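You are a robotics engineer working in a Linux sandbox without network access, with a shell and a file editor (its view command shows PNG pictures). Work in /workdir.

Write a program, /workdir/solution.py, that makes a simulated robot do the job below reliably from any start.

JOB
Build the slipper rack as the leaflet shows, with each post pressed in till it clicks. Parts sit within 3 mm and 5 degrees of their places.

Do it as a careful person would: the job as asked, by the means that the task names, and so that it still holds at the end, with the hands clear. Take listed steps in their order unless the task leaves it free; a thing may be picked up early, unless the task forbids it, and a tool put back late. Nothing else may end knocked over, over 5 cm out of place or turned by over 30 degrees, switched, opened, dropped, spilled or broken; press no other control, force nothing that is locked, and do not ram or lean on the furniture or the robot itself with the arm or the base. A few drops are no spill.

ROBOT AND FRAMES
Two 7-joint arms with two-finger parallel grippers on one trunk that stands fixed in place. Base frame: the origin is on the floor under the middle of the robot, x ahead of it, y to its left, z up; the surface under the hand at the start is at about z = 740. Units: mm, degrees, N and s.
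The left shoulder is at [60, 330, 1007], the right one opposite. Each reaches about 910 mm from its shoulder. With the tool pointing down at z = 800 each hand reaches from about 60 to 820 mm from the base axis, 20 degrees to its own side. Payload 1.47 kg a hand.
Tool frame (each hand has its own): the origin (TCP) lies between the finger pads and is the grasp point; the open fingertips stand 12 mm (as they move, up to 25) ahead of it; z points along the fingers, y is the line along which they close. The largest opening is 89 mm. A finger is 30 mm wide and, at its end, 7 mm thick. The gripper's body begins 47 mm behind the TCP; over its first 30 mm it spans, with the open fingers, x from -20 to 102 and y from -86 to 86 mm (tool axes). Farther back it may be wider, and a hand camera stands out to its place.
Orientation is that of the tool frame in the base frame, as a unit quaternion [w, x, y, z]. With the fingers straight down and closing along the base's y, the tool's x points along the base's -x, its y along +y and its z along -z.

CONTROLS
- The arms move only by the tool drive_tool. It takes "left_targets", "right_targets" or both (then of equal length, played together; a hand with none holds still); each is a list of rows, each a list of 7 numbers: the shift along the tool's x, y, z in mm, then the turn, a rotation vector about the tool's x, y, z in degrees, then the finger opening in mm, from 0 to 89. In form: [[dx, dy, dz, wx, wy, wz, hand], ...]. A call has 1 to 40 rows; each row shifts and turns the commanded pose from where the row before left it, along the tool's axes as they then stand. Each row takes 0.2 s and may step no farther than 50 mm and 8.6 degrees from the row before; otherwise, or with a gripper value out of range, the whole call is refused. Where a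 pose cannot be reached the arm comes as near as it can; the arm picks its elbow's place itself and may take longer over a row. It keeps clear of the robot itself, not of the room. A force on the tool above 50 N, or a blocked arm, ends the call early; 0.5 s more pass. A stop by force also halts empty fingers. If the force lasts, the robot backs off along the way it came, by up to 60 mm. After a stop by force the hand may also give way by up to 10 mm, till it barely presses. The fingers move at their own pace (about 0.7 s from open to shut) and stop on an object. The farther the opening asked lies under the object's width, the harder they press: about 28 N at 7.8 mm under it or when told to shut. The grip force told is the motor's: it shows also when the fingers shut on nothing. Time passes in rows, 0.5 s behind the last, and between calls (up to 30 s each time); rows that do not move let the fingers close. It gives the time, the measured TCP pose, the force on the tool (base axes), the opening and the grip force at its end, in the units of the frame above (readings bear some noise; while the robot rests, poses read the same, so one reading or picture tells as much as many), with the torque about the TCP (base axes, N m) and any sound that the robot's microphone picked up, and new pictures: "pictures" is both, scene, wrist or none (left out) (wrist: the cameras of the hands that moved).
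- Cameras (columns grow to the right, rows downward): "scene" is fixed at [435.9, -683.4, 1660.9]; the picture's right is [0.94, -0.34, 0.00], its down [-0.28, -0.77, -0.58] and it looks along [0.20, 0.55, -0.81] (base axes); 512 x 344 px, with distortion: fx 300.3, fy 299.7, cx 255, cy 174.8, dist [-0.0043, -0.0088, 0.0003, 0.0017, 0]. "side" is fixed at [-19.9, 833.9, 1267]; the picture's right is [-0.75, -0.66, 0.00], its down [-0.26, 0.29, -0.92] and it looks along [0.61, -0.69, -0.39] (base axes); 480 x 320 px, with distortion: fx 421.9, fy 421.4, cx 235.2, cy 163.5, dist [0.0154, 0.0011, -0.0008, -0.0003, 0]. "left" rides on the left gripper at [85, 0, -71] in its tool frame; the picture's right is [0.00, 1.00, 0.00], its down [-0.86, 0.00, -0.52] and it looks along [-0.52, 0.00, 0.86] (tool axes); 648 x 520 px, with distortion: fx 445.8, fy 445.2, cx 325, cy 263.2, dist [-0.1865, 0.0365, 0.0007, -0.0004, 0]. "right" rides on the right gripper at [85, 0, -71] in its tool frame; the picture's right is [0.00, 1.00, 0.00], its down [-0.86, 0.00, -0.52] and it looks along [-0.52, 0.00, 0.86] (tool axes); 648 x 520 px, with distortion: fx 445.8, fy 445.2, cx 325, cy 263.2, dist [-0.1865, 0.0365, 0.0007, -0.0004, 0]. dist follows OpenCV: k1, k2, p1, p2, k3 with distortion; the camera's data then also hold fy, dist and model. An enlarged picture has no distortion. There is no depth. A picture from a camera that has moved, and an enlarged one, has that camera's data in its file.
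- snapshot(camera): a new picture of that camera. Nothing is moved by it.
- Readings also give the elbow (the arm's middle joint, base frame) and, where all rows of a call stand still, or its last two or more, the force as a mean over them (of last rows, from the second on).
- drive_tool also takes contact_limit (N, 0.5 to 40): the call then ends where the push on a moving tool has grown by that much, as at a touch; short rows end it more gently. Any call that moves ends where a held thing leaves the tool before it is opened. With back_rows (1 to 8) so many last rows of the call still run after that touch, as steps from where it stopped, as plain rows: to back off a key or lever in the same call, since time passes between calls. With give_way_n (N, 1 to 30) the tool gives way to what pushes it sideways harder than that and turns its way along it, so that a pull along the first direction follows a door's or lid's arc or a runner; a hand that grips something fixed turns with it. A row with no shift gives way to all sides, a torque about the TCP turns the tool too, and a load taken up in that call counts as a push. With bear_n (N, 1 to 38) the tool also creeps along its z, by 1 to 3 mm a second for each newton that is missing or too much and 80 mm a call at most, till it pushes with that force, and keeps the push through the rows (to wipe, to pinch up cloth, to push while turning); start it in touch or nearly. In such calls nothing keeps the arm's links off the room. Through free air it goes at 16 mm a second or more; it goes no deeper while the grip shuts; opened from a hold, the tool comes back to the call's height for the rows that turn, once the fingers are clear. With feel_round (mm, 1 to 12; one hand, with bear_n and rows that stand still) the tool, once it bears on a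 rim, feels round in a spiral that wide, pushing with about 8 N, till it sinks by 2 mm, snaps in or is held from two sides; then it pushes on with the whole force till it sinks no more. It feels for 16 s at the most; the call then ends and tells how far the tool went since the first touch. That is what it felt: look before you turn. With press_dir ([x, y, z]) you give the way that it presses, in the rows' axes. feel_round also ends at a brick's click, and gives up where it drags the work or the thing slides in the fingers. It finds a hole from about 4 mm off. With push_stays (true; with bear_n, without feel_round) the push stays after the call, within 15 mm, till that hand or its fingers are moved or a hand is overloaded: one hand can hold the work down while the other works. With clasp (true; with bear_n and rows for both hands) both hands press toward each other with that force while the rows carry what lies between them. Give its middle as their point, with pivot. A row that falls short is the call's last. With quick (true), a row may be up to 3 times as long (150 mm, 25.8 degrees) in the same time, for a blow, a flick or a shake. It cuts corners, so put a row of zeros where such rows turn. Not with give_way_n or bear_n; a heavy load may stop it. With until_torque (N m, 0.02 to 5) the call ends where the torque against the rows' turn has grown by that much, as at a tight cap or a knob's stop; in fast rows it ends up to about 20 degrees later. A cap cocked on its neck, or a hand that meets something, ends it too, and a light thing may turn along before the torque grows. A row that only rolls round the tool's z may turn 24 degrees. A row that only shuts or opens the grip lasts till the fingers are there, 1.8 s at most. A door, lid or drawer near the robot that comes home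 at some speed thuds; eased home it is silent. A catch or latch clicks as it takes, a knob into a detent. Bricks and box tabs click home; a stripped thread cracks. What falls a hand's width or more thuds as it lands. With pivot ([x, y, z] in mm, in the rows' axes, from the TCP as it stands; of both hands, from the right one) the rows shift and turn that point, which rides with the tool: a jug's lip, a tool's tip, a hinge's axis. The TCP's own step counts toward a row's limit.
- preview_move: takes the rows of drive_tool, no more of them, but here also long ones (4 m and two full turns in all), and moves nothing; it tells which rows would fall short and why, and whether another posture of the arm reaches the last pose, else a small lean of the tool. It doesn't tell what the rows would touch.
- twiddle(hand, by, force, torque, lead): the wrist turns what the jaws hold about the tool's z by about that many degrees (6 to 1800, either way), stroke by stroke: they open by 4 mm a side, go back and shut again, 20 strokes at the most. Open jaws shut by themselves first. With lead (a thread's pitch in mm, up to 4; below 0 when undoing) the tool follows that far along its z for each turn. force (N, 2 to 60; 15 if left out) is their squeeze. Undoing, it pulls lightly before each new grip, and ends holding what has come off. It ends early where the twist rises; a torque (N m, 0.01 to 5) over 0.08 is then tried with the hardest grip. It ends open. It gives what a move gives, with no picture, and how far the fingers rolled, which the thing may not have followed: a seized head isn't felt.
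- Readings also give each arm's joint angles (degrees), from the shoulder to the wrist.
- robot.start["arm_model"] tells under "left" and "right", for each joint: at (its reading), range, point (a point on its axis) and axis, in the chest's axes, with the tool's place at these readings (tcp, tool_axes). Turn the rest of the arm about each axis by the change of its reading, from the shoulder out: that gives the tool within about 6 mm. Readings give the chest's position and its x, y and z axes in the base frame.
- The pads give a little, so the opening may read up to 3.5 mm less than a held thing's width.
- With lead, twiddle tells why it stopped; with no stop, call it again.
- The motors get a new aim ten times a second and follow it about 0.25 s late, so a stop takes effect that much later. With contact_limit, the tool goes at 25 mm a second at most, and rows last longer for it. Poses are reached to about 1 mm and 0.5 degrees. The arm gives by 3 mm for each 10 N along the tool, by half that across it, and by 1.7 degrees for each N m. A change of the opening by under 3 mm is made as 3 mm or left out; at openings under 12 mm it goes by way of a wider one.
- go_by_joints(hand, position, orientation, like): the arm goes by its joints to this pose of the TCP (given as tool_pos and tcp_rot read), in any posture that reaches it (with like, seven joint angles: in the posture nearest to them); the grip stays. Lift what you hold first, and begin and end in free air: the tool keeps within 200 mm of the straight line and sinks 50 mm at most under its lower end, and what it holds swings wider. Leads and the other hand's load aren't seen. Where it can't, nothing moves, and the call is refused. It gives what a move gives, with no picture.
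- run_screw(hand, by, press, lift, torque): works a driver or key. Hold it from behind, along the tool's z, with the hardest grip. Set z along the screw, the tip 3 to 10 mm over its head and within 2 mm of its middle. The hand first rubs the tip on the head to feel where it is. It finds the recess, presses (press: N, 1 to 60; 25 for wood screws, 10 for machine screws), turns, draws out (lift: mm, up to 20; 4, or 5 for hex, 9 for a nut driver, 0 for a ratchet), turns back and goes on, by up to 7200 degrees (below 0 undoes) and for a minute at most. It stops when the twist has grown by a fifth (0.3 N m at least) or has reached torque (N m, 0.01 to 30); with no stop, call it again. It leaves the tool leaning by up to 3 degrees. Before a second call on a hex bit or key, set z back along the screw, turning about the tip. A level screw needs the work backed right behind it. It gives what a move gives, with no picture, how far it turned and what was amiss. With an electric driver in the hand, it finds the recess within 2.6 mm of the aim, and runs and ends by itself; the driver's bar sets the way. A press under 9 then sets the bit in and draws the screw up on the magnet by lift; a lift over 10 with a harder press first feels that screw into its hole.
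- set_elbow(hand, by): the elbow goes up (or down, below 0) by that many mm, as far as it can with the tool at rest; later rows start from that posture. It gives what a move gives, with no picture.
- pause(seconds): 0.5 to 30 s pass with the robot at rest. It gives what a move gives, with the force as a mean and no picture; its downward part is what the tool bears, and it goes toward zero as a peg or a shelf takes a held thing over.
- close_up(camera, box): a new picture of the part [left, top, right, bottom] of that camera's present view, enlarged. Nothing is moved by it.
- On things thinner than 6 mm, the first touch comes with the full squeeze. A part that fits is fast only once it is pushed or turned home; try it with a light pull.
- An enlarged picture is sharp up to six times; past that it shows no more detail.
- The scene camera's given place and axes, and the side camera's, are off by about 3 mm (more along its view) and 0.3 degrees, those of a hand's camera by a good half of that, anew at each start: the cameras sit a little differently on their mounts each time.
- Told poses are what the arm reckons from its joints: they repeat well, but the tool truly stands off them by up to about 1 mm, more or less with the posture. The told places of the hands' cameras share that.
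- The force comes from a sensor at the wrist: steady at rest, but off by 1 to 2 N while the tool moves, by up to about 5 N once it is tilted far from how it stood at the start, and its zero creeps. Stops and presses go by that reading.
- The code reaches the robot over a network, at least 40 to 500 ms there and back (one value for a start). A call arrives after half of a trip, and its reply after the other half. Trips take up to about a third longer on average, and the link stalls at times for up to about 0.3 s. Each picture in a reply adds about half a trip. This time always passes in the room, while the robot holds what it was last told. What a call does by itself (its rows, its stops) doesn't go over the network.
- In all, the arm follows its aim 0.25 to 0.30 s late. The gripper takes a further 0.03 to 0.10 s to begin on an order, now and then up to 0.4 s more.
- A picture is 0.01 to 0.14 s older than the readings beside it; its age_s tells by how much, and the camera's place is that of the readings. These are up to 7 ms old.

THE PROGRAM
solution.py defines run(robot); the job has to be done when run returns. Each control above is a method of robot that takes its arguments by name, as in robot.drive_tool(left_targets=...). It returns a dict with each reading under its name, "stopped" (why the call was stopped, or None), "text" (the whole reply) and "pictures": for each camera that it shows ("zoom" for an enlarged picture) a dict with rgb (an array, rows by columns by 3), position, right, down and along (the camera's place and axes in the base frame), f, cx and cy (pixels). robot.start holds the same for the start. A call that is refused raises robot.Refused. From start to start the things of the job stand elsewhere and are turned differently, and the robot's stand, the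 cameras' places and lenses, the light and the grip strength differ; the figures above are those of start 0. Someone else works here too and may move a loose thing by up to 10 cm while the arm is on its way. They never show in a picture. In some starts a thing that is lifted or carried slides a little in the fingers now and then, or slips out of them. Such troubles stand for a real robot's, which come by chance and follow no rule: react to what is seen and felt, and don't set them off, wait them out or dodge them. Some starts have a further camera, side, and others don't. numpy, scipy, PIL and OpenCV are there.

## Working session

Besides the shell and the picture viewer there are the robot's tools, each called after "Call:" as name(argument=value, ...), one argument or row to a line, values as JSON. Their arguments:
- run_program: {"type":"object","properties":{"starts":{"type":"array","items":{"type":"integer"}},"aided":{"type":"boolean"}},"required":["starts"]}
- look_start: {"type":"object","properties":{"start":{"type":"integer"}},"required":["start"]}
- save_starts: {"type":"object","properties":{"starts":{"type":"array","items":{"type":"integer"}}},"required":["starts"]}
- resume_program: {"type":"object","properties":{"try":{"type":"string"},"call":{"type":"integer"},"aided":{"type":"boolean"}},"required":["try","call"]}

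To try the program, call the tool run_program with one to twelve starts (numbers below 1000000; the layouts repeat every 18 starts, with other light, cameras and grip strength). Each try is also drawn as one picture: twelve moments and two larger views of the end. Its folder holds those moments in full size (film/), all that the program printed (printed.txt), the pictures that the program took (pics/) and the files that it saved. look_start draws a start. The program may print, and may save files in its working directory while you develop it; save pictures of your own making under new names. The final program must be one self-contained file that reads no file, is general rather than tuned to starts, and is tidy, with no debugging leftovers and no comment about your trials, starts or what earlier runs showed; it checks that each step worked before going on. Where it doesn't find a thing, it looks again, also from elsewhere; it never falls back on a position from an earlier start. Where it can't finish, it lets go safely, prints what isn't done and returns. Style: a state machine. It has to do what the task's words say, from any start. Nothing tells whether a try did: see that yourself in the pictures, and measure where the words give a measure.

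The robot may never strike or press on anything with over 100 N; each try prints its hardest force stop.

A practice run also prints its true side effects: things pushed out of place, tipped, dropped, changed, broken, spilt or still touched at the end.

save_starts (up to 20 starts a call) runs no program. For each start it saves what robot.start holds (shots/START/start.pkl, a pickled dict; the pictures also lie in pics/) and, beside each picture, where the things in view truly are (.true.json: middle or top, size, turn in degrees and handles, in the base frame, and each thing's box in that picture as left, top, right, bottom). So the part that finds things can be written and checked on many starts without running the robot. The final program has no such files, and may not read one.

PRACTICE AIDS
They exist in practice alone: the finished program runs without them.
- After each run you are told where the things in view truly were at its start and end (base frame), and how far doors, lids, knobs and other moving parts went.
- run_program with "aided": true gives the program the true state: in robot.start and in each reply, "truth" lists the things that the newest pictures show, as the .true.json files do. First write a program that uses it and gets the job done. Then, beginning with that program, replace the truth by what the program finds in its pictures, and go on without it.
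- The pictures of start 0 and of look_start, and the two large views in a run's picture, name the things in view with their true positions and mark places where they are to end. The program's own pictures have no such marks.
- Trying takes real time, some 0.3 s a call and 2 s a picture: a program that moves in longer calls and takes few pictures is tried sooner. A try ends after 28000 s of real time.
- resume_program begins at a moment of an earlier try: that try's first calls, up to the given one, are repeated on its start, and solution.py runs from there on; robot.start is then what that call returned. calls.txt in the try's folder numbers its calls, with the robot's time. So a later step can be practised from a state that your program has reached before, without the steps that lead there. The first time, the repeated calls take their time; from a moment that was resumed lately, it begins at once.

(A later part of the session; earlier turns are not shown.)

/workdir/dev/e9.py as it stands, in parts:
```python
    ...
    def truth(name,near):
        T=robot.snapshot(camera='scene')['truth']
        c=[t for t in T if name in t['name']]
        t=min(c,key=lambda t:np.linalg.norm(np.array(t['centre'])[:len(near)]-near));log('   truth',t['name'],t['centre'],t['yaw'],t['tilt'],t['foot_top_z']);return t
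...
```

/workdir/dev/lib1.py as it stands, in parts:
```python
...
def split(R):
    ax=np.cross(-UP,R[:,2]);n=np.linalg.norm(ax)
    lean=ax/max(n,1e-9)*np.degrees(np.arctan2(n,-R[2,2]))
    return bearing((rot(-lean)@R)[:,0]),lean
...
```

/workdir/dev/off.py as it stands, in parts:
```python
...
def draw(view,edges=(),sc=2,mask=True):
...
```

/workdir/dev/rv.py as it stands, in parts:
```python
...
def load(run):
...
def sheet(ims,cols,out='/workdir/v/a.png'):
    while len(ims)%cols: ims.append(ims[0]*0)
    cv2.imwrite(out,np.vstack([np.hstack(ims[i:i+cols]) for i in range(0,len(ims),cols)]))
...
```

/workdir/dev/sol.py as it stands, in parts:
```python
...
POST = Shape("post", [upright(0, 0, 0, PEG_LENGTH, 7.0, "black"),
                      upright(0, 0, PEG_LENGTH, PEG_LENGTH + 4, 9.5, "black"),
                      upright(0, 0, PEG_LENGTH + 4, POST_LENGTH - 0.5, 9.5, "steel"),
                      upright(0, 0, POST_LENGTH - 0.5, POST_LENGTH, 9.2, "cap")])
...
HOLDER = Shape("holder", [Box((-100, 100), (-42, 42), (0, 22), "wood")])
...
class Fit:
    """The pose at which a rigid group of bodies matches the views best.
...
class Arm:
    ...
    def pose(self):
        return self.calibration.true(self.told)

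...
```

```bash
cd /workdir && cat src/e_arm.py src/f_planning.py
```

```text
# ---------------------------------------------------------------------------------------------
# The arms
# ---------------------------------------------------------------------------------------------

TOOL_LENGTH, WRIST_OFFSET, ARM_LENGTH = 247.0, 76.0, 648.0
MOST_TWIST = 145.0      # of the hand, from the heading at which its camera is farthest from the shoulder
OPEN, SHUT = 89.0, 0.0
ROWS_IN_CALL = 40


class Trouble(Exception):
    """A step did not go as it should."""


class Dropped(Trouble):
    """The held part has left the fingers."""


def hand_frame(heading, pitch=0.0, roll=0.0):
    """Fingers down, camera towards the heading; with pitch, the fingers point towards the heading too."""
    return turn(heading * Z) @ turn(-pitch * Y) @ turn(roll * X) @ np.diag([1.0, -1.0, -1.0])


def heading_and_lean(frame):
    lean = turn_onto(-Z, frame[:, 2])
    return bearing((turn(-lean) @ frame)[:, 0]), lean


def backed_off(pose, distance):
    return pose @ Pose((0, 0, -distance))


def eye_at(point, heading=0.0):
    """The hand's pose at which its camera looks straight down from a point."""
    frame = hand_frame(heading, CAMERA_SLANT)
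    return Pose(point - frame @ CAMERA_MOUNT.p, frame)


class Arm:
    def __init__(self, robot, side):
        self.robot, self.side = robot, side
        self.sign = 1 if side == "left" else -1
        self.shoulder = np.array([60.0, 330.0 * self.sign, 1007.0])
        self.calibration = Calibration()
        self.grip = OPEN        # the opening asked for
        self.held = None        # the held part, in the tool's frame
        self.clicked = False
        self.read(robot.start)

    # What the arm can reach

    def wrist(self, points, axes):
        flange = points - TOOL_LENGTH * axes
        back = self.shoulder - flange
        return flange + WRIST_OFFSET * unit(back - axes * (back * axes).sum(-1, keepdims=True))

    def slack(self, points, axes):
        """How much farther the arm could stretch with the TCP at these points and the fingers along these axes."""
        return ARM_LENGTH - length(self.wrist(points, axes) - self.shoulder)

    def outward(self, point):
        return bearing(point - self.shoulder)

    def twist(self, pose):
        return wrap(heading_and_lean(pose.R)[0] - self.outward(backed_off(pose, TOOL_LENGTH / 2).p))

    def strain(self, pose):
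        """How awkward it is to work at a pose and a little above it; infinite where it cannot be done."""
        slack, twist = self.slack(pose.p + np.outer([0, 40], Z), pose.R[:, 2]).min(), abs(self.twist(pose))
        if slack < 10 or twist > MOST_TWIST:
            return np.inf
        return max(0, 40 - slack) * 0.7 + max(0, twist - 100) * 0.2 + twist * 0.02 + angle_between(pose.R[:, 2], -Z)

    def within_reach(self, pose):
        inward = -direction(self.outward(pose.p))
        for pull in range(0, 400, 5):
            if self.slack(pose.p + pull * inward, pose.R[:, 2]) > 10:
                break
        return pose.shifted(pull * inward)

    def clearance(self, pose, opening, obstacles, held=None):
        """The least gap between the arm at a pose, with what it holds, and the table or the obstacles' points."""
        hand, local = hand_shape(opening), pose.inverse() @ obstacles
        gaps = [40.0, (pose @ hand.skin)[:, 2].min() - TABLE_Z + 5]
        near = local[(np.abs(local - (25, 0, -130)) < (125, 135, 195)).all(1)]
        if len(near):
            gaps.append(hand.distance(near).min())
        wrist = self.wrist(pose.p, pose.R[:, 2])
        high = obstacles[obstacles[:, 2] > min(wrist[2], self.shoulder[2]) - 100]
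        if len(high):
            elbow = (wrist + self.shoulder) / 2 + 60 * Z
            gaps.append(Cylinder(wrist, elbow, 1).distance(high).min() - 60)
        if held:
            skin = held.skin()
            near = local[((local > skin.min(0) - 30) & (local < skin.max(0) + 30)).all(1)]
            gaps.append((pose @ skin)[:, 2].min() - TABLE_Z + 5)
            if len(near):
                gaps.append(held.distance(near).min())
        return min(gaps)

    # Talking to the robot

    def read(self, reply):
        w, x, y, z = reply[f"{self.side}_tcp_rot"]
        self.told = Pose(reply[f"{self.side}_tool_pos"], Rotation.from_quat([x, y, z, w]).as_matrix())
        self.force = np.array(reply[f"{self.side}_contact_force"], float)
        self.opening = reply[f"{self.side}_gripper_width"]
        self.wrist_angle = self.sign * reply[f"{self.side}_joint angles"][6]
        self.stopped = reply.get("stopped")
        heard = [line for line in reply.get("text", "").splitlines() if "heard" in line]
        self.clicked |= any("snap" in line or "click" in line for line in heard)

    @property
    def pose(self):
        return self.calibration.true(self.told)

    def call(self, steps, **options):
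        rows = [[*map(float, step), self.grip] for step in steps]
        reply = self.robot.drive_tool(**{f"{self.side}_targets": rows}, **options)
        self.read(reply)
        if self.held and self.opening < GRIPS[self.held.shape][2] - 5:
            name, self.held = self.held.shape.name, None
            raise Dropped(f"the {name} slipped out of the fingers")
        return reply

    def rest(self, rows=2, **options):
        return self.call(np.zeros((rows, 6)), **options)

    def set_grip(self, opening):
        self.grip = float(opening)
        self.rest(1)

    def look(self):
        view = View(self.rest(pictures="wrist")["pictures"][self.side], self.calibration, round(self.opening))
        self.told = view.told
        return view

    # Moving

    def trace(self, corners, step=32.0):
        """Poses along straight lines from the present pose, turning the way that keeps the wrist off its limit."""
        def state(pose, near):
            heading, lean = heading_and_lean(pose.R)
            twist = self.twist(pose)
            return np.r_[pose.p, lean, self.outward(pose.p) + wrap(heading - twist - self.outward(pose.p))
                         + near + wrap(twist - near)]

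        poses, last = [], state(self.pose, self.wrist_angle)
        for index, corner in enumerate(corners):
            unturned = index == 0 and length(turn_vector(corner.R @ self.pose.R.T)) < 5
            new = state(corner, self.wrist_angle if unturned else 0)
            count = int(np.ceil(max(length(new[:3] - last[:3]) / step, length(new[3:] - last[3:]) / 7, 1e-6)))
            for now in np.linspace(last, new, count + 1)[1:]:
                poses.append(Pose(now[:3], turn(now[3:6]) @ hand_frame(now[6])))
            last = new
        return poses

    def follow(self, poses, settle=0, **options):
        """Drives through the poses; tells whether nothing stopped it."""
        told = [self.told, *map(self.calibration.told, poses)]
        steps = [a.inverse() @ b for a, b in zip(told, told[1:])]
        steps = [np.r_[step.p, turn_vector(step.R)] for step in steps] + [np.zeros(6)] * settle
        for first in range(0, len(steps), ROWS_IN_CALL):
            self.call(steps[first:first + ROWS_IN_CALL], **options)
            if self.stopped:
                return False
        return True

    def slide(self, *corners, step=16.0):
        """Moves in straight lines through free air."""
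        if not self.follow(self.trace(corners, step), settle=1):
            raise Trouble(f"the {self.side} hand was stopped on its way")

    def rise(self, height):
        self.slide(self.within_reach(self.pose.shifted(height * Z)))

    def feel(self, goal, limit, step=2.0):
        """Moves slowly to the goal, or until the push against the hand has grown by the limit."""
        return self.follow(self.trace([goal], step), contact_limit=limit)

    def travel(self, goal, bodies, opening=None):
        """Goes up, across and down to the goal, as low as keeps the arm well clear of the bodies."""
        self.grip = self.grip if opening is None else float(opening)
        obstacles, width = skins(bodies), round(self.opening if self.held else max(self.opening, self.grip))

        def gap(poses):
            return min(self.clearance(pose, width, obstacles, self.held) for pose in poses)

        start, routes = self.pose, []
        at_ends = min(gap([start, goal]), 10) - 1
        for height in max(start.p[2], goal.p[2]) + np.array([0, 25, 50, 80, 110, 150, 200, 260, 330]):
            up, over = (self.within_reach(pose.shifted((height - pose.p[2]) * Z)) for pose in (start, goal))
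            poses = self.trace([up, over, goal])
            across = [pose for pose in poses if pose.p[2] > height - 1]
            routes.append((min(gap(across) - 20, gap(poses) - at_ends), poses))
            if routes[-1][0] >= 0:
                break
        shortfall, poses = max(routes, key=lambda route: route[0])
        if shortfall < 0 and gap(poses) < min(at_ends, 2):
            raise Trouble(f"the {self.side} hand has no free way")
        if not self.follow(poses, settle=1):
            raise Trouble(f"the {self.side} hand was stopped on its way")
        for _ in range(2):
            if length(self.pose.p - goal.p) > 1.5 or length(turn_vector(self.pose.R @ goal.R.T)) > 0.6:
                self.slide(goal)
        if length(self.pose.p - goal.p) > 8:
            raise Trouble(f"the {self.side} hand cannot get to its goal")

    def park(self, bodies):
        goal = Pose((330, 540 * self.sign, 1120), hand_frame(30 * self.sign))
        if length(self.pose.p - goal.p) > 20:
            self.travel(goal, bodies)


# ---------------------------------------------------------------------------------------------
# Planning
# ---------------------------------------------------------------------------------------------

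def open_for(shape):
    """The fingers' opening on the way to a part and away from it."""
    return {POST: 32, TEAL: 32, PINK: 32}.get(shape, 29)


def stands(part):
    return part.pose.R[2, 2] > 0.9


def clear_of_table(pose, opening):
    """The pose, backed off along the fingers as far as their tips need."""
    tips = pose @ grid([-15, 15], [-opening / 2 - 7, opening / 2 + 7], [fingertip_reach(opening)])
    return backed_off(pose, max(0, TABLE_Z + 2.5 - tips[:, 2].min()) / -pose.R[2, 2])


def grasps(part):
    """The hand's poses for taking a part, each with the pose that the part then has in the hand.

    The fingers turn a long part about its length until it lies flat between them, so they may come at a roll.
    """
    point, depth, _ = GRIPS[part.shape]
    point, along = part.pose @ point, part.pose.R[:, 2 if part.shape is POST else 0]
    headings, pitches, rolls = bearing(along) + np.array([0, 180]), (0, 10, -10, 20, 30), (0, 12, -12, 22, -22, 32, -32)
    if part.shape is POST and stands(part):
        headings, pitches, rolls = range(0, 360, 15), (0, 10, 20), (0,)
    elif part.shape is BASE:
        rolls = (0,)
    for heading, pitch, roll in itertools.product(headings, pitches, rolls):
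        rolled = clear_of_table(backed_off(Pose(point, hand_frame(heading, pitch, roll)), depth), open_for(part.shape))
        square = backed_off(Pose(point, hand_frame(heading, pitch)), length(rolled.p - point))
        yield rolled, square.inverse() @ part.pose


def alike(shape, pose):
    """The poses in which a part looks the same as in this one."""
    step = {POST: 20, ROD: 180, BASE: 180}.get(shape, 360)
    return [pose @ level((0, 0, 0), yaw) for yaw in range(0, 360, step)]


class Move:
    """How an arm takes a part to a goal. With a place, the goal is given in the base's frame."""

    def __init__(self, arm, part, grasp, hold, goal):
        self.arm, self.part, self.hold, self.goal = arm, part, hold, goal
        self.grasp = part.pose.inverse() @ grasp
        self.place = None
        self.tries = 0


def grasp_gap(arm, part, grasp, obstacles):
    return min(arm.clearance(backed_off(grasp, back), open_for(part.shape), obstacles) for back in (0, 25))


def can_take(arm, part, bodies):
    obstacles = skins(bodies)
    return any(arm.strain(grasp) < 28 and grasp_gap(arm, part, grasp, obstacles) > 5 for grasp, _ in grasps(part))


def plan_move(arm, part, goals, others):
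    """The least awkward way to take a part to one of the goals without touching the others, or None."""
    before, after = skins([part, *others]), skins(others)
    options = []
    for grasp, hold in grasps(part):
        strain = arm.strain(grasp)
        if strain < np.inf:
            options.append((strain, grasp, hold))
    best, least = None, np.inf
    for strain, grasp, hold in sorted(options, key=lambda option: option[0]):
        if strain > least:
            break
        gap = grasp_gap(arm, part, grasp, before)
        if gap < 1.5:
            continue
        strain += 4 * max(0, 6 - gap)
        releases = [(arm.strain(goal @ hold.inverse()), goal) for goal in goals]
        for more, goal in sorted(releases, key=lambda release: release[0]):
            if strain + more >= least:
                break
            if arm.clearance(goal @ hold.inverse(), open_for(part.shape), after) > 3:
                best, least = Move(arm, part, grasp, hold, goal), strain + more
    return best


def plan_press(arm, part, bodies):
    """The pose at which the shut fingertips just touch the top of a part."""
    top, obstacles = part.pose @ (0, 0, TOPS[part.shape]), skins(body for body in bodies if body is not part)
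    headings = [heading_and_lean(arm.pose.R)[0]]
    if part.shape is POST:
        headings += list(arm.outward(top) + np.arange(-90, 91, 30))
    poses = []
    for heading, pitch in itertools.product(headings, (0, 10, 20, -10)):
        frame = hand_frame(heading, pitch)
        poses.append(Pose(top - frame @ (-15 * np.sign(pitch), 0, fingertip_reach(SHUT)), frame))
    for pose in sorted(poses, key=arm.strain):
        if arm.strain(pose) < np.inf and arm.clearance(pose.shifted(4 * Z), SHUT, obstacles) > 1:
            return pose
    raise Trouble(f"the top of the {part.shape.name} is out of reach")


def room_at(room, points):
    return sample(room, cells_of(points))


def least_effort(arm, points, along, pitches):
    """How awkward it is to work at the points, with the fingers pitched outward along these directions."""
    outward = unit((points - arm.shoulder) * (1, 1, 0))
    along = outward if along is None else along * np.sign((along * outward).sum(-1, keepdims=True))
    efforts = []
    for pitch in np.radians(pitches):
        slack = arm.slack(points, np.sin(pitch) * along - np.cos(pitch) * Z)
        efforts.append(np.degrees(pitch) + np.maximum(0, 40 - slack) + 20 * np.maximum(0, 18 - slack))
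    return np.min(efforts, axis=0)


def choose_site(left, right, table, base, fixed, loose):
    """A place for the base where the arms reach the whole rack and the fewest loose parts are in the way."""
    sites = np.vstack([[*base.pose.p[:2], base.pose.yaw], grid(np.arange(420, 700, 8), np.arange(-150, 350, 8),
                                                               np.arange(0, 180, 6))])
    along = direction(sites[:, 2])
    across = np.cross(Z, along)

    def at(x, y, height=0.0):
        return np.c_[sites[:, :2], np.full(len(sites), TABLE_Z + height)] + x * along + y * across

    top = STEPS[-1][0].pose.p[2] + 50
    cost = sum(0.5 * least_effort(left, at(x, y, top - 15), None, (0, 10, 20)) for x, y in CORNERS)
    cost += sum(least_effort(left, at(s * HALF_LENGTH, 0, top), across, (0, 10)) for s in SIGNS)
    cost += sum(0.3 * least_effort(right, at(0, y, top), along, (0, 10, 20)) for y in NOTCHES)
    rim = np.stack([at(x, y) for x in span(HALF_LENGTH, 30) for y in span(HALF_WIDTH, 30)])
    cost += 20 * np.maximum(0, 32 - room_at(room_in(table), rim).min(0))
    room = room_at(room_in(~footprint(fixed, 0)), rim).min(0)
    cost += 20 * np.maximum(0, 38 - room) + 0.4 * np.maximum(0, 75 - room)
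    for part in loose:
        room = room_at(room_in(~footprint([part], 0)), rim).min(0)
        cost += 14 * (room < 36) + 6 * (room < 70)
    cost[0] -= 8
    x, y, yaw = sites[np.argmin(cost)]
    return level((x, y, TABLE_Z), yaw)


def spare_spots(arm, table, taken, site):
    """Free spots far from the site for a long part, lying across the arm so that it can be taken from either end."""
    spots = grid(np.arange(380, 720, 10), np.arange(-100, 800, 10), [TABLE_Z], np.arange(45, 136, 15))
    middles, slants = spots[:, :3], spots[:, 3]
    yaws = bearing((middles - arm.shoulder).T) + slants
    free = room_in(table & ~footprint(taken, 0))
    room = np.min([room_at(free, middles + x * direction(yaws)) + 0.1 * abs(x) for x in (-80, -40, 0, 40, 80)], axis=0)
    worth = np.minimum(room, 46) + 0.06 * length(middles - site.p) - 0.12 * np.abs(slants - 90)
    worth[(room < 34) | (arm.slack(middles + 100 * Z, -Z) < 30)] = -np.inf
    poses = []
    while len(poses) < 8 and worth.max() > -np.inf:
        best = worth.argmax()
        poses.append(level(middles[best], yaws[best]))
        worth[length(middles - middles[best]) < 30] = -np.inf
    return poses
```

```bash
cd /workdir && cat src/g_builder.py && cat dev/devlog.py dev/rv.py dev/off.py
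```

```text
# ---------------------------------------------------------------------------------------------
# The job, as a state machine: each state is a method that returns the next one
# ---------------------------------------------------------------------------------------------

SURVEY_EYES = {"right": [(610, -420, 1260), (610, -140, 1260)],
               "left": [(580, 170, 1260), (570, 530, 1260), (800, 420, 1200)]}
SURVEY_SHIFTS = [(0, 0, 0), (-70, 90, 0), (60, -90, -20)]
HOVER = 12.0            # of a part over its seat
MOST_PRESS = 43.0
MOST_TROUBLES = 30


class Builder:
    def __init__(self, robot):
        self.left, self.right = Arm(robot, "left"), Arm(robot, "right")
        self.table = None
        self.base = None
        self.site = None        # where the base is to stand
        self.fixtures = []
        self.loose = []
        self.built = {}         # the part in each filled place
        self.calibrated = False
        self.move = None
        self.troubles = 0
        self.failed_surveys = 0

    def run(self):
        state = self.survey
        while state:
            try:
                state = state()
            except Trouble as trouble:
                state = self.recover(trouble)

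    # What is where

    def rack(self):
        return [self.base, *self.built.values()] if self.base else []

    def bodies(self, without=None):
        return [body for body in (*self.fixtures, *self.loose, *self.rack()) if body is not without]

    def side_pieces(self):
        return [part for part in self.loose if part.shape in SIDE_PIECES]

    def shift_rack(self, motion):
        for body in self.rack():
            body.pose = motion @ body.pose

    def use(self, arm):
        """Gets the other arm out of the way."""
        (self.right if arm is self.left else self.left).park(self.bodies())
        return arm

    # States that prepare the work

    def survey(self):
        """Looks over the whole table and finds the kit."""
        shift = SURVEY_SHIFTS[self.failed_surveys % len(SURVEY_SHIFTS)]
        views = []
        for arm in (self.right, self.left):
            self.use(arm)
            for eye in SURVEY_EYES[arm.side]:
                arm.travel(arm.within_reach(eye_at(np.add(eye, shift))), self.bodies(), OPEN)
                views.append(arm.look())
        try:
            self.take_stock(views)
        except Trouble:
            self.failed_surveys += 1
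            raise
        return self.choose if self.built else self.arrange

    def take_stock(self, views):
        top = TopView(views, 18)
        self.table = top.table()

        def expect(shape, colour, count, least):
            found = find(views, top, shape, colour, self.table, count, least)
            if len(found) < count:
                raise Trouble(f"the {shape.name} is not to be seen")
            return found

        self.base, = expect(BASE, "black", 1, 0.6)
        holder, = expect(HOLDER, "wood", 1, 0.4)
        cradle = Body(CRADLE, expect(ROD_ROW, "steel", 1, 0.55)[0].pose)
        posts = [Body(POST, holder.pose @ Pose(slot)) for slot in HOLDER_SLOTS]
        rods = [Body(ROD, cradle.pose @ Pose(slot)) for slot in CRADLE_SLOTS]
        self.loose = [*expect(TEAL, "teal", 2, 0.55), *expect(PINK, "pink", 2, 0.55), *posts, *rods]
        self.fixtures = [holder, cradle]
        self.fixtures += find_leaflet(top, self.table, self.bodies())

    def arrange(self):
        """Clears a site that both arms reach, and takes the base there."""
        if self.site is None:
            movable = [piece for piece in self.side_pieces() if can_take(self.left, piece, self.bodies())]
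            fixed = [body for body in self.bodies(self.base) if body not in movable]
            self.site = choose_site(self.left, self.right, self.table, self.base, fixed, movable)
        base = Body(BASE, self.site)
        rack = [base, *(place.moved(self.site) for place in PLACES)]
        for piece in self.side_pieces():
            in_the_way = (footprint([piece], 14) & footprint([base], 0)).any()
            if in_the_way or can_take(self.left, piece, [piece]) and not can_take(self.left, piece, [piece, *rack]):
                self.move = self.plan_aside(piece)
                if self.move:
                    return self.locate
                if in_the_way:
                    self.site = None
                    raise Trouble(f"a {piece.shape.name} is in the base's way")
        off = self.site.inverse() @ self.base.pose
        if length(off.p) > 14 or abs(wrap(off.yaw, 180)) > 5:
            self.move = plan_move(self.left, self.base, alike(BASE, self.site), self.bodies(self.base))
            self.move = self.move or plan_move(self.right, self.base, alike(BASE, self.site), self.bodies(self.base))
            if not self.move:
                raise Trouble("the base cannot be taken to its site")
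            return self.locate
        return self.choose if self.calibrated else self.calibrate

    def plan_aside(self, piece):
        others = self.bodies(piece)
        taken = [*others, Body(Shape("site", [Box((-205, 205), (-130, 130), (0, 1))]), self.site)]
        for spot in spare_spots(self.left, self.table, taken, self.site):
            move = plan_move(self.left, piece, alike(BASE, spot), others)
            if move:
                return move
        return None

    def calibrate(self):
        """Works out how the hands' cameras sit, from views of the base from all round."""
        middle = self.base.pose.p
        for arm in (self.left, self.right):
            self.use(arm)
            outward = arm.outward(middle)
            poses = [Pose(middle + 70 * direction(outward + twist) + height * Z, hand_frame(outward + twist))
                     for twist, height in ((-100, 250), (0, 170), (100, 250))]
            poses += [eye_at(middle + height * Z, outward) for height in (300, 480)]
            views = []
            for pose in poses:
                arm.travel(arm.within_reach(pose), self.bodies(), OPEN)
                views.append(arm.look())
            calibration, share = calibrate(views, self.base.pose)
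            if share < 0.6:
                raise Trouble("the base is not where it was")
            arm.calibration = calibration
        self.calibrated = True
        return self.survey

    def choose(self):
        """Picks the next place to fill, in the leaflet's order, and the part and the grasp for it."""
        places = next((step for step in STEPS if any(place not in self.built for place in step)), None)
        if places is None:
            return self.finish
        places = [place for place in places if place not in self.built]
        shape = places[0].shape
        arm = self.right if shape is ROD else self.left
        parts = sorted((part for part in self.loose if part.shape is shape), key=self.urgency)
        for part, place in itertools.product(parts, places):
            self.move = plan_move(arm, part, alike(shape, self.base.pose @ place.pose), self.bodies(part))
            if self.move:
                self.move.place, self.move.goal = place, self.base.pose.inverse() @ self.move.goal
                return self.locate
        for part in parts if shape in SIDE_PIECES else ():
            self.move = self.plan_aside(part)
            if self.move:
                return self.locate
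        raise Trouble(f"no {shape.name} can be taken to its place")

    def urgency(self, part):
        """Lowest for the parts that would hinder the next steps most."""
        hindered = [piece.pose.p for piece in self.loose if piece.shape is TEAL and part.shape is POST]
        return min([length(part.pose.p - self.base.pose.p) - 100, *(length(part.pose.p - p) for p in hindered)])

    # States that move one part

    def locate(self):
        """Measures the part from just above, with the hand turned as it will take it."""
        move, part = self.move, self.move.part
        arm = self.use(move.arm)
        grasp = part.pose @ move.grasp
        if part.shape is ROD:
            eye = self.over_rod_end(grasp, part.pose)
        else:
            eye = backed_off(grasp, {POST: 55, BASE: 150}.get(part.shape, 75))
        arm.travel(arm.within_reach(eye), self.bodies(), open_for(part.shape))
        view = arm.look()
        colour = {POST: "cap", ROD: "steel", BASE: "black", TEAL: "teal", PINK: "pink"}[part.shape]
        spreads = {POST: (3, 3, 0, 0, 0, 0), ROD: (4, 3, 0, 0, 0, 0.3)}.get(part.shape, FLAT)
        fit = Fit([view], [part], [colour], part.pose, spreads, self.bodies(part), 22)
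        if not fit.good(0.5, 25):
            raise Trouble(f"the {part.shape.name} is not where it was")
        part.pose = fit.pose
        if part.shape in SIDE_PIECES and notch_contrast([view], part.pose) < 0:
            part.pose = part.pose @ level((0, 0, 0), 180)
            return self.choose if move.place else self.arrange
        return self.grasp

    @staticmethod
    def over_rod_end(hand, rod):
        """The hand shifted to where its camera has a rod's nearer end in view."""
        end = rod.p - ROD_HALF * rod.R[:, 0] * np.sign(rod.R[:, 0] @ hand.R[:, 0])
        return Pose(end - hand.R @ (25, 0, 85), hand.R)

    def grasp(self):
        move, arm, part = self.move, self.move.arm, self.move.part
        grasp = part.pose @ move.grasp
        arm.travel(backed_off(grasp, 50), self.bodies())
        if not arm.feel(grasp, 8, 4.0) and length(arm.pose.p - grasp.p) > 3:
            arm.slide(backed_off(arm.pose, 50))
            raise Trouble(f"the fingers met something on the way to the {part.shape.name}")
        arm.set_grip(SHUT)
        if abs(arm.opening - GRIPS[part.shape][2]) > 3.5:
            arm.set_grip(open_for(part.shape))
            arm.slide(backed_off(arm.pose, 50))
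            raise Trouble(f"the fingers missed the {part.shape.name}")
        arm.held = Body(part.shape, move.hold)
        arm.slide(arm.pose.shifted(40 * Z), step=8.0)
        return self.align if move.place else self.set_down

    def set_down(self):
        """Stands the held part on the table."""
        move, arm, part = self.move, self.move.arm, self.move.part
        goal = move.goal @ move.hold.inverse()
        arm.travel(goal.shifted(55 * Z), self.bodies(part))
        arm.feel(goal.shifted(8 * Z), 7, 4.0)
        if not arm.stopped:
            arm.feel(goal.shifted(-3 * Z), 6, 1.5)
        if arm.pose.p[2] > goal.p[2] + 12:
            raise Trouble(f"something is under the {part.shape.name}")
        part.pose = move.goal
        self.let_go(arm)
        return self.choose if self.built else self.arrange

    def let_go(self, arm):
        opening, arm.held = open_for(arm.held.shape), None
        arm.set_grip(opening)
        arm.rise(45)

    def align(self):
        """Measures the held part and its seat in one picture, from close beside the seat."""
        move, arm, shape = self.move, self.move.arm, self.move.part.shape
        seat = self.base.pose @ move.goal
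        hand = seat @ arm.held.pose.inverse()
        if shape is ROD:
            eye = self.over_rod_end(hand, seat)
        else:
            aside = hand.R[:, 1] * np.sign(hand.R[:, 1] @ (self.base.pose.p - seat.p)) * (-34 if shape is POST else 45)
            eye = hand.shifted(aside + (DEPTHS[shape] + HOVER + 4) * Z)
        arm.travel(arm.within_reach(eye), self.bodies(move.part))
        view = arm.look()
        held = self.measure_held(arm, view)
        frame = Pose(seat.p, self.base.pose.R)
        fit = Fit([view], self.rack(), ["black", "teal", "pink", "cap"], frame, (4, 4, 0, 0, 0, 1.5), [held], 18)
        if not fit.good(0.5):
            raise Trouble("the rack is not where it was")
        self.shift_rack(fit.motion)
        return self.insert

    def measure_held(self, arm, view):
        held = arm.held.moved(view.tool)
        if held.shape is not ROD:
            colours = ["cap", "black"] if held.shape is POST else [held.shape.solids[0].colour]
            fit = Fit([view], [held], colours, view.tool, (2, 0.5, 4, 0.2, 1, 0.2), reach=30)
            if fit.good(0.4):
                held = held.moved(fit.motion)
                arm.held = held.moved(view.tool.inverse())
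        return held

    def insert(self):
        move, arm, shape = self.move, self.move.arm, self.move.part.shape
        seat = self.base.pose @ move.goal
        hand, depth = seat @ arm.held.pose.inverse(), DEPTHS[shape]
        over = hand.shifted((depth + HOVER) * Z)
        arm.slide(Pose(np.r_[over.p[:2], max(over.p[2], arm.pose.p[2])], over.R), over, step=16.0)
        arm.slide(hand.shifted((depth + 6) * Z), step=3.0)
        arm.clicked = False
        arm.follow(arm.trace([hand.shifted((depth + 4) * Z), hand.shifted(-2 * Z)], 2.0), contact_limit=6)
        if arm.pose.p[2] - hand.p[2] > depth - 7 and shape is not ROD:
            arm.slide(over)
            move.tries += 1
            if move.tries < 4:
                return self.align
            raise Trouble(f"the {shape.name} does not go in")
        move.part.pose = self.base.pose @ move.place.pose
        self.let_go(arm)
        return self.press

    def press(self):
        """Presses the part home with the shut fingertips, a post until it clicks, and feels how high it stands."""
        move, arm, part = self.move, self.move.arm, self.move.part
        touch = plan_press(arm, part, self.bodies())
        arm.travel(touch.shifted(22 * Z), self.bodies(), SHUT)
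        arm.slide(touch.shifted(12 * Z))
        unloaded = arm.force
        if arm.feel(touch.shifted(-6 * Z), 5, 1.5) and (arm.force - unloaded)[2] < 2:
            arm.rise(30)
            raise Trouble(f"the {part.shape.name} is not in its place")
        pushed = np.zeros(3)
        while part.shape is POST and not arm.clicked and pushed[2] > -36:
            load = arm.force - unloaded
            if load[2] > MOST_PRESS - 1.5:
                break
            push = np.r_[np.clip(0.15 * load[:2], -1, 1), -np.clip((MOST_PRESS - load[2]) / 3.3, 0.5, 2.5)]
            arm.call([np.r_[push @ arm.pose.R, 0, 0, 0], np.zeros(6)])
            pushed += push
        proud = arm.pose.p[2] - touch.p[2]
        arm.call([np.r_[(-pushed[2] * Z) @ arm.pose.R / 3, 0, 0, 0]] * 3)
        arm.rise(25)
        if not (arm.clicked if part.shape is POST else proud < 3):
            raise Trouble(f"the {part.shape.name} stands {proud:.0f} mm proud of its place")
        self.loose.remove(part)
        self.built[move.place] = part
        return self.choose

    # Ends

    def recover(self, trouble):
        print(f"Trouble: {trouble}")
        return None

    def finish(self):
        for arm in (self.right, self.left):
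            arm.park(self.bodies())
        print("The rack is built.")


def run(robot):
    Builder(robot).run()
# ---- development logging ----
import pickle,re,time as _time,traceback
_LOG=open('log.txt','w');_V=[];_S={'t':0,'n':0,'state':''}
np.set_printoptions(precision=1,suppress=True,linewidth=200)
def log(*a): print(*a,file=_LOG,flush=True)
def _pp(P):
    h,l=heading_and_lean(P.R) if P.R[2,2]<0 else (P.yaw,turn_onto(Z,P.R[:,2]));return '%s h%.1f l%.1f'%(P.p,h,length(l))
_call=Arm.call
def call(self,steps,**k):
    _S['n']+=1
    r=self.robot.drive_tool
    class R:
        def drive_tool(_,**kk):
            rep=r(**kk);_S['t']=rep['t'];_S['rep']=rep;return rep
    real=self.robot;self.robot=R()
    try: return _call(self,steps,**k)
    finally:
        self.robot=real;rep=_S['rep']
        ex=[l[:70] for l in rep['text'].split('\n') if not l.startswith(('left_','right_','chest','t:','left joints','right joints')) and l.strip()]
        log('    #%d %s n%d'%(_S['n'],self.side[0],len(steps)),_pp(self.pose),'F',self.force,'w',self.opening,'j7 %d el %d'%(self.wrist_angle,rep[self.side+'_elbow'][2]),ex or '')
Arm.call=call
_look=Arm.look
def look(self):
    v=_look(self);b=_S['B']
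    _V.append(dict(state=_S['state'],side=self.side,pic=_S['rep']['pictures'][self.side],opening=round(self.opening),cal=(self.calibration.mount.p,self.calibration.mount.R,self.calibration.tilt),
        bodies=[(x.shape.name,x.pose.p,x.pose.R,x in b.rack(),b.move is not None and x is b.move.part) for x in b.bodies() if x.shape.name!='leaflet'],held=self.held and (self.held.shape.name,self.held.pose.p,self.held.pose.R),truth=_S['rep'].get('truth')))
    v.index=len(_V)-1;return v
Arm.look=look
_fit=Fit.__init__
def fit(self,views,bodies,colours,*a,**k):
    _fit(self,views,bodies,colours,*a,**k)
    log('   fit v%s %s %s'%([getattr(v,'index',None) for v in views],bodies[0].shape.name,'+'.join(colours)),self.change,'share %.2f n %d'%(self.share,self.matched),_pp(self.pose))
Fit.__init__=fit
_cal=calibrate
def calibrate(views,base):
    c,s=_cal(views,base);log('   cal',c.mount.p,turn_vector(CAMERA_MOUNT.R.T@c.mount.R)*10,turn_vector(c.tilt)*10,'share %.2f'%s);return c,s
def _wrap(name):
    f=getattr(Builder,name)
    def g(self,*a):
        _S['state']=name;_S['B']=self;m=self.move
        log('>',name,'t',_S['t'],'call',_S['n'],*(a or ()),*([m.part.shape.name,m.part.pose.p,'->',m.goal.p] if m and name in('locate',) else []))
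        return f(self,*a)
    setattr(Builder,name,g)
for _n in 'survey arrange calibrate choose locate grasp set_down align insert press recover finish search inspect give_up find_rack put_back'.split():
    if hasattr(Builder,_n): _wrap(_n)
_run=run
def run(robot):
    try: _run(robot)
    except Exception: log(traceback.format_exc());print('CRASH',traceback.format_exc()[-300:])
    finally: pickle.dump(_V,open('views.pkl','wb'))
from off import *
SH={s.name:s for s in(BASE,POST,ROD,TEAL,PINK,HOLDER,CRADLE)}
def load(run):
    out=[]
    for d in pickle.load(open(f'/workdir/runs/{run}/views.pkl','rb')):
        c=Calibration();c.mount=Pose(d['cal'][0],d['cal'][1]);c.tilt=d['cal'][2]
        v=View(d['pic'],c,d['opening']);v.state=d['state'];v.side=d['side'];v.truth=d.get('truth');v.cal=c
        v.bodies=[Body(SH[n],Pose(p,R)) for n,p,R,_,_ in d['bodies']]
        v.rack=[b for b,x in zip(v.bodies,d['bodies']) if x[3]];v.part=next((b for b,x in zip(v.bodies,d['bodies']) if x[4]),None)
        v.held=d['held'] and Body(SH[d['held'][0]],v.tool@Pose(*d['held'][1:]));out.append(v)
    return out
def overlay(v,sc=1):
    im=draw(v,(),sc,False).copy();bs=[b for b in v.bodies if not(v.held and b is v.part)]+([v.held] if v.held else [])
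    for b in bs:
        for c in b.shape.colours-{None}:
            for p in v.outline(b,c,bs)[1]: im[tuple(((p[::-1]+.5)*sc-.5).round().astype(int))]=(0,255,255) if b is v.held or b is v.part else (255,0,0)
    return im
def sheet(ims,cols,out='/workdir/v/a.png'):
    while len(ims)%cols: ims.append(ims[0]*0)
    cv2.imwrite(out,np.vstack([np.hstack(ims[i:i+cols]) for i in range(0,len(ims),cols)]))
if __name__=='__main__':
    # rv.py cols scale run:idx ...
    ims=[];cache={}
    for a in sys.argv[3:]:
        r,ix=a.split(':')
        if r not in cache: cache[r]=load(r)
        for i in ix.split(','):
            v=cache[r][int(i)];im=overlay(v,float(sys.argv[2]));cv2.putText(im,f'{r} {i} {v.state}',(3,14),0,.5,(0,255,255),1);ims.append(im)
    sheet(ims,int(sys.argv[1]))
import sys,pickle,json,glob,subprocess,time
sys.path.insert(0,'/workdir/dev')
open('/workdir/dev/sol.py','w').write(''.join(open(f).read() for f in sorted(glob.glob('/workdir/src/*.py'))))
from sol import *
np.set_printoptions(precision=2,suppress=True,linewidth=160)
def truth(s):
    seen={}
    for f in glob.glob(f'/workdir/shots/{s%18}/pics/*.true.json'):
        for t in json.load(open(f))['things']: seen[(t['name'],tuple(t['centre']))]=t
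    out={}
    for k in sorted(seen): out.setdefault(k[0].split()[0] if 'side' in k[0] else k[0].split()[1],[]).append(seen[k])
    return out
def draw(view,edges=(),sc=2,mask=True):
    im=cv2.resize(view.rgb[:,:,::-1],None,fx=sc,fy=sc,interpolation=cv2.INTER_CUBIC)
    if mask:
        cs,_=cv2.findContours(cv2.resize(view.hidden,None,fx=sc,fy=sc).astype(np.uint8),cv2.RETR_LIST,cv2.CHAIN_APPROX_SIMPLE);cv2.drawContours(im,cs,-1,(255,0,0),1)
    for e in edges:
        if e.view is not view: continue
        m=e.misses(Pose())
        for p,mm in zip(e.pixels,m): cv2.circle(im,tuple(((p+.5)*sc-.5).round().astype(int)),1,(0,255,0) if abs(mm)<1 else (0,0,255),-1)
    return im
```

View /workdir/v/a.png

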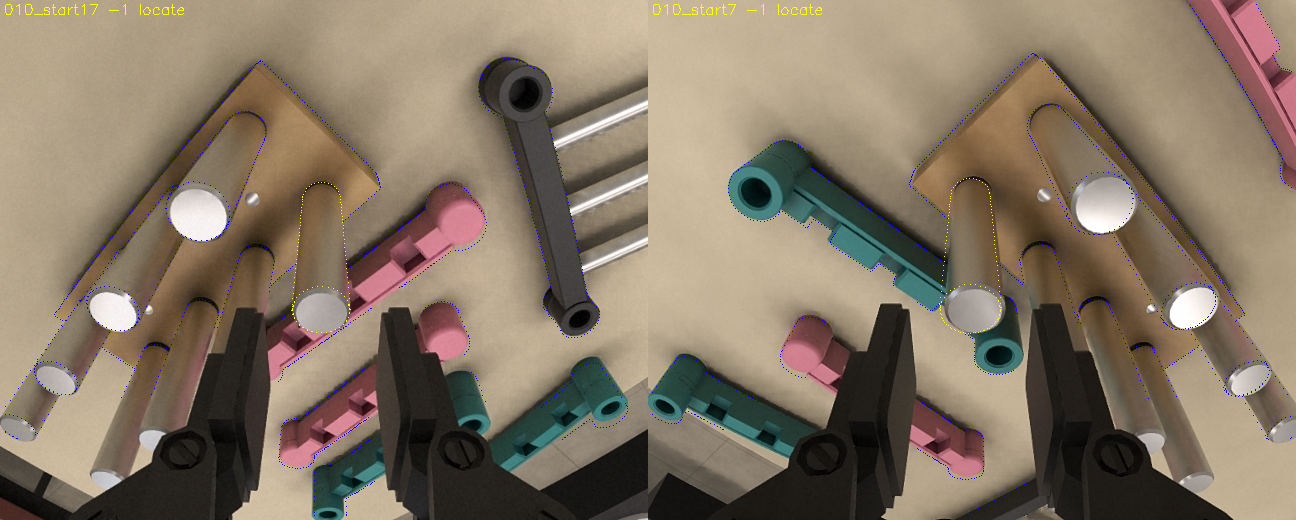

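```bash
cd /workdir && ls runs && grep -v '#' runs/010_start17/log.txt | tail -40; cat summ.py; ls runs/010_start17
```

```text
002_start1
003_start1
004_start1
005_start1
006_start1
007_start0
007_start2
007_start3
007_start4
007_start5
007_start6
008_start0
008_start12
008_start15
008_start17
008_start5
008_start7
008_start8
008_start9
009_start17
010_start17
010_start7
> survey t 0 call 0
   fit v[2] base black [-2.4  0.4  0.   0.   0.  -1.4 -0.2] share 0.79 n 151 [571.7  41.2 740. ] h25.6 l0.0
   fit v[4] holder wood [ 2.5 -2.9  0.   0.   0.   0.1 -0.7] share 0.79 n 133 [694.9 346.5 740. ] h90.1 l0.0
   fit v[0] rods steel [ 1.1 -0.   0.   0.   0.  -0.1 -2.3] share 0.90 n 557 [ 579.1 -292.   740. ] h-0.1 l0.0
   fit v[3] teal teal [-4.1  0.1  0.   0.   0.  -0.6 -0.8] share 0.61 n 115 [478.3 382.  740. ] h95.4 l0.0
   fit v[2] teal teal [ 1.7  1.7  0.   0.   0.  -0.2 -1.1] share 0.55 n 91 [398.  305.3 740. ] h101.8 l0.0
   fit v[2] pink pink [-0.2 -0.9  0.   0.   0.   0.7  0. ] share 0.92 n 210 [612.9 303.8 740. ] h87.7 l0.0
   fit v[3] pink pink [-1.  -1.3  0.   0.   0.  -1.3 -0. ] share 0.90 n 221 [541.4 357.1 740. ] h94.7 l0.0
> arrange t 40.4 call 15
> locate t 40.4 call 15 base [571.7  41.2 740. ] -> [524.  42. 740.]
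   fit v[5] base black [ 1.4 -0.   0.   0.   0.  -0.1 -0.1] share 0.81 n 51 [573.   41.9 740. ] h25.5 l0.0
> grasp t 51.5 call 17
> set_down t 59.7 call 21
> arrange t 72.8 call 26
> calibrate t 72.8 call 26
   cal [ 87.4   0.  -73.7] [-0.1  2.  -1.9] [-0.8 -0.2  0. ] share 0.97
   cal [ 85.7   1.  -72.1] [-2.1  0.9 -1.6] [-1.1  0.9  0. ] share 0.95
> survey t 135.3 call 52
   fit v[18] base black [0.3 0.4 0.  0.  0.  0.4 0.1] share 0.99 n 246 [525.8  42.4 740. ] h72.4 l0.0
   fit v[20] holder wood [ 1.6 -3.   0.   0.   0.   0.4 -0.5] share 0.81 n 131 [695.  343.6 740. ] h90.4 l0.0
   fit v[16] rods steel [ 2.5  1.2  0.   0.   0.   0.1 -2.2] share 0.89 n 559 [ 576.5 -294.8  740. ] h0.1 l0.0
   fit v[19] teal teal [-1.2 -1.   0.   0.   0.  -0.8 -1.3] share 0.71 n 127 [479.1 380.9 740. ] h95.2 l0.0
   fit v[18] teal teal [ 3.2  2.2  0.   0.   0.  -0.2 -1.1] share 0.55 n 96 [397.1 302.7 740. ] h101.8 l0.0
   fit v[18] pink pink [-0.4 -1.2  0.   0.   0.   0.9  0. ] share 0.93 n 212 [613.1 301.6 740. ] h87.9 l0.0
   fit v[19] pink pink [-1.7 -2.3  0.   0.   0.   1.8  0. ] share 0.89 n 218 [542.4 354.4 740. ] h94.8 l0.0
> arrange t 167.4 call 66
> choose t 167.4 call 66
> locate t 167.4 call 66 post [670.5 268.4 743. ] -> [-150.  -75.    9.]
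   fit v[21] post cap [ 1.5  2.1  0.   0.   0.   0.  -0.2] share 0.55 n 24 [668.4 269.9 743. ] h90.4 l0.0
> recover t 179.0 call 69 the post is not where it was
import json,pickle,glob,sys
for s in map(int,sys.argv[1:]):
    d=pickle.load(open(f'shots/{s}/start.pkl','rb'))
    print('==',s,'L',d['left_tool_pos'],d['left_tcp_rot'],'R',d['right_tool_pos'],d['right_tcp_rot'],d['chest position'],d['chest axes'][0],list(d['pictures']), d['pictures']['scene']['position'])
    seen={}
    for f in glob.glob(f'shots/{s}/pics/*.true.json'):
        for t in json.load(open(f))['things']:
            seen[(t['name'],tuple(t['centre']))]=t
    for k in sorted(seen):
        t=seen[k]; print('  ',t['name'],t['centre'],t['size'],t['yaw'],t['tilt'],t['foot_top_z'],{a:b for a,b in t.items() if a not in('name','centre','size','yaw','tilt','foot_top_z','box')} or '')
calls.txt
film
film.png
log.txt
pics
printed.txt
solution.py
views.pkl
```

```bash
cd /workdir && cat > dev/t6.py <<'E'
from rv import *
ims=[]
for r in ('010_start17','010_start7'):
    v=load(r)[-1]
    holder=[b for b in v.bodies if b.shape is HOLDER][0]
    posts=[b for b in v.bodies if b.shape is POST]
    others=[b for b in v.bodies if b.shape not in(HOLDER,POST)]
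    for cols in (['wood'],['cap'],['black'],['wood','cap','black']):
        t=time.time()
        f=Fit([v],[holder,*posts],cols,v.part.pose,(3,3,0,0,0,0.5),others,14)
        print(r,cols,f.change,f.share,f.matched,f.pose.p,round(time.time()-t,2))
    print(v.part.pose.p,[t['centre'] for t in truth(int(r.split('t')[-1]))['post'] if np.hypot(*(np.array(t['centre'][:2])-v.part.pose.p[:2]))<10] if 'post' in truth(17) else truth(17).keys())
    for e in f.edges: e.points=e.points
    ims.append(draw(v,f.edges,1.4))
sheet(ims,2)
E
python dev/t6.py
```

```text
010_start17 ['wood'] [ 0.5   0.21  0.    0.    0.   -0.12 -0.48] 0.947136563876652 215 [670.32 268.94 743.  ] 0.07
010_start17 ['cap'] [ 1.3   1.    0.    0.    0.   -0.15 -2.01] 0.8804347826086957 162 [669.53 269.74 743.  ] 0.41
010_start17 ['black'] [-0.71 -0.63  0.    0.    0.    0.26  0.11] 0.6428571428571429 18 [671.18 267.74 743.  ] 0.26
010_start17 ['wood', 'cap', 'black'] [ 0.38  0.2   0.    0.    0.   -0.13 -0.62] 0.7038724373576309 309 [670.33 268.82 743.  ] 0.56
[670.54 268.45 743.  ] [[670.0, 270.0, 799.0]]
010_start7 ['wood'] [-0.98 -1.26  0.    0.    0.   -0.12 -0.25] 0.8787878787878788 203 [719.69 471.45 743.  ] 0.07
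010_start7 ['cap'] [-1.77 -0.78  0.    0.    0.   -0.01 -1.97] 0.8176795580110497 148 [719.2  470.67 743.  ] 0.41
010_start7 ['black'] [-0.14 -1.47  0.    0.    0.   -0.09  0.05] 0.5 10 [719.91 472.29 743.  ] 0.21
010_start7 ['wood', 'cap', 'black'] [-0.82 -1.37  0.    0.    0.   -0.11 -0.46] 0.7172413793103448 312 [719.81 471.61 743.  ] 0.66
[718.44 472.44 743.  ] [[720.0, 470.0, 799.0]]
```

```bash
cd /workdir && cat > dev/t7.py <<'E'
from rv import *
ims=[]
for r,boxes in (('010_start17',[(160,170),(280,270)]),('010_start7',[(415,165),(285,270)])):
    v=load(r)[-1]
    for x,y in boxes:
        ims.append(cv2.resize(v.rgb[y:y+80,x:x+80,::-1],None,fx=4,fy=4,interpolation=cv2.INTER_CUBIC))
sheet(ims,4)
E
python dev/t7.py; cat dev/vw.py; python - <<'E'
import pickle
d=pickle.load(open('/workdir/runs/009_start17/views.pkl','rb'))
print(type(d),len(d))
for i,x in enumerate(d): print(i,x[0] if isinstance(x,(list,tuple)) else list(x)[:5])
E
```

```text
import pickle,sys,cv2,numpy as np
# vw.py pkl cols scale idx...
d=pickle.load(open(sys.argv[1],'rb'));cols=int(sys.argv[2]);sc=float(sys.argv[3])
if len(sys.argv)==4: print([(i,v[0]) for i,v in enumerate(d)]);sys.exit()
ims=[]
for i in map(int,sys.argv[4:]):
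    im=cv2.resize(d[i][5]['rgb'][:,:,::-1],None,fx=sc,fy=sc,interpolation=cv2.INTER_AREA).copy();cv2.putText(im,f'{i} {d[i][0]}',(3,14),0,.5,(0,255,255),1);ims.append(im)
while len(ims)%cols: ims.append(ims[0]*0)
cv2.imwrite('/workdir/v/a.png',np.vstack([np.hstack(ims[i:i+cols]) for i in range(0,len(ims),cols)]))
<class 'list'> 62
0 base0
1 base held
2 post held
3 post hover
4 post held
5 post hover
6 post held
7 post hover
8 post held
9 post hover
10 teal before
11 teal held
12 teal hover
13 teal let go
14 teal done
15 teal before
16 teal held
17 teal hover
18 teal let go
19 teal done
20 rod before
21 rod held
22 rod hover
23 rod done
24 rod before
25 rod held
26 rod hover
27 rod done
28 rod before
29 rod held
30 rod hover
31 rod done
32 post held
33 post hover
34 post held
35 post hover
36 post held
37 post hover
38 post held
39 post hover
40 pink before
41 pink held
42 pink hover
43 pink let go
44 pink done
45 pink before
46 pink held
47 pink hover
48 pink let go
49 pink done
50 rod before
51 rod held
52 rod hover
53 rod done
54 rod before
55 rod held
56 rod hover
57 rod done
58 rod before
59 rod held
60 rod hover
61 rod done
```

View /workdir/v/a.png

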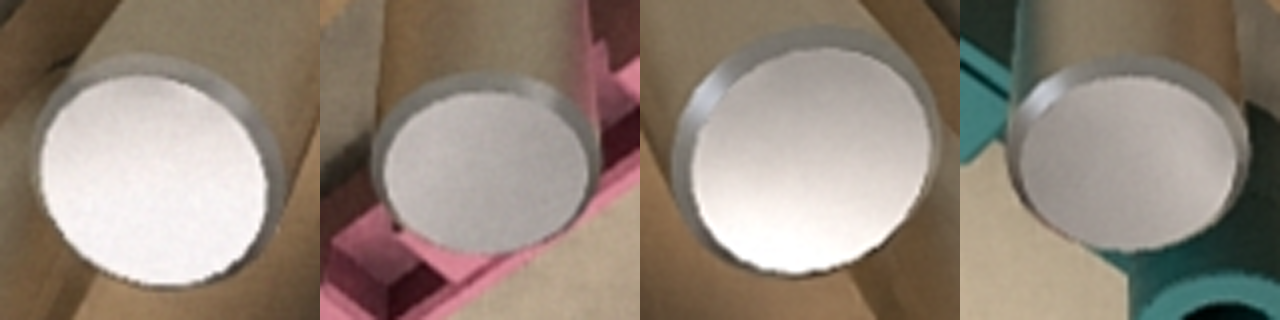

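```bash
cd /workdir && python dev/vw.py runs/009_start17/views.pkl 3 0.8 2 3 33 11 12 22
```

```text
(no output)
```

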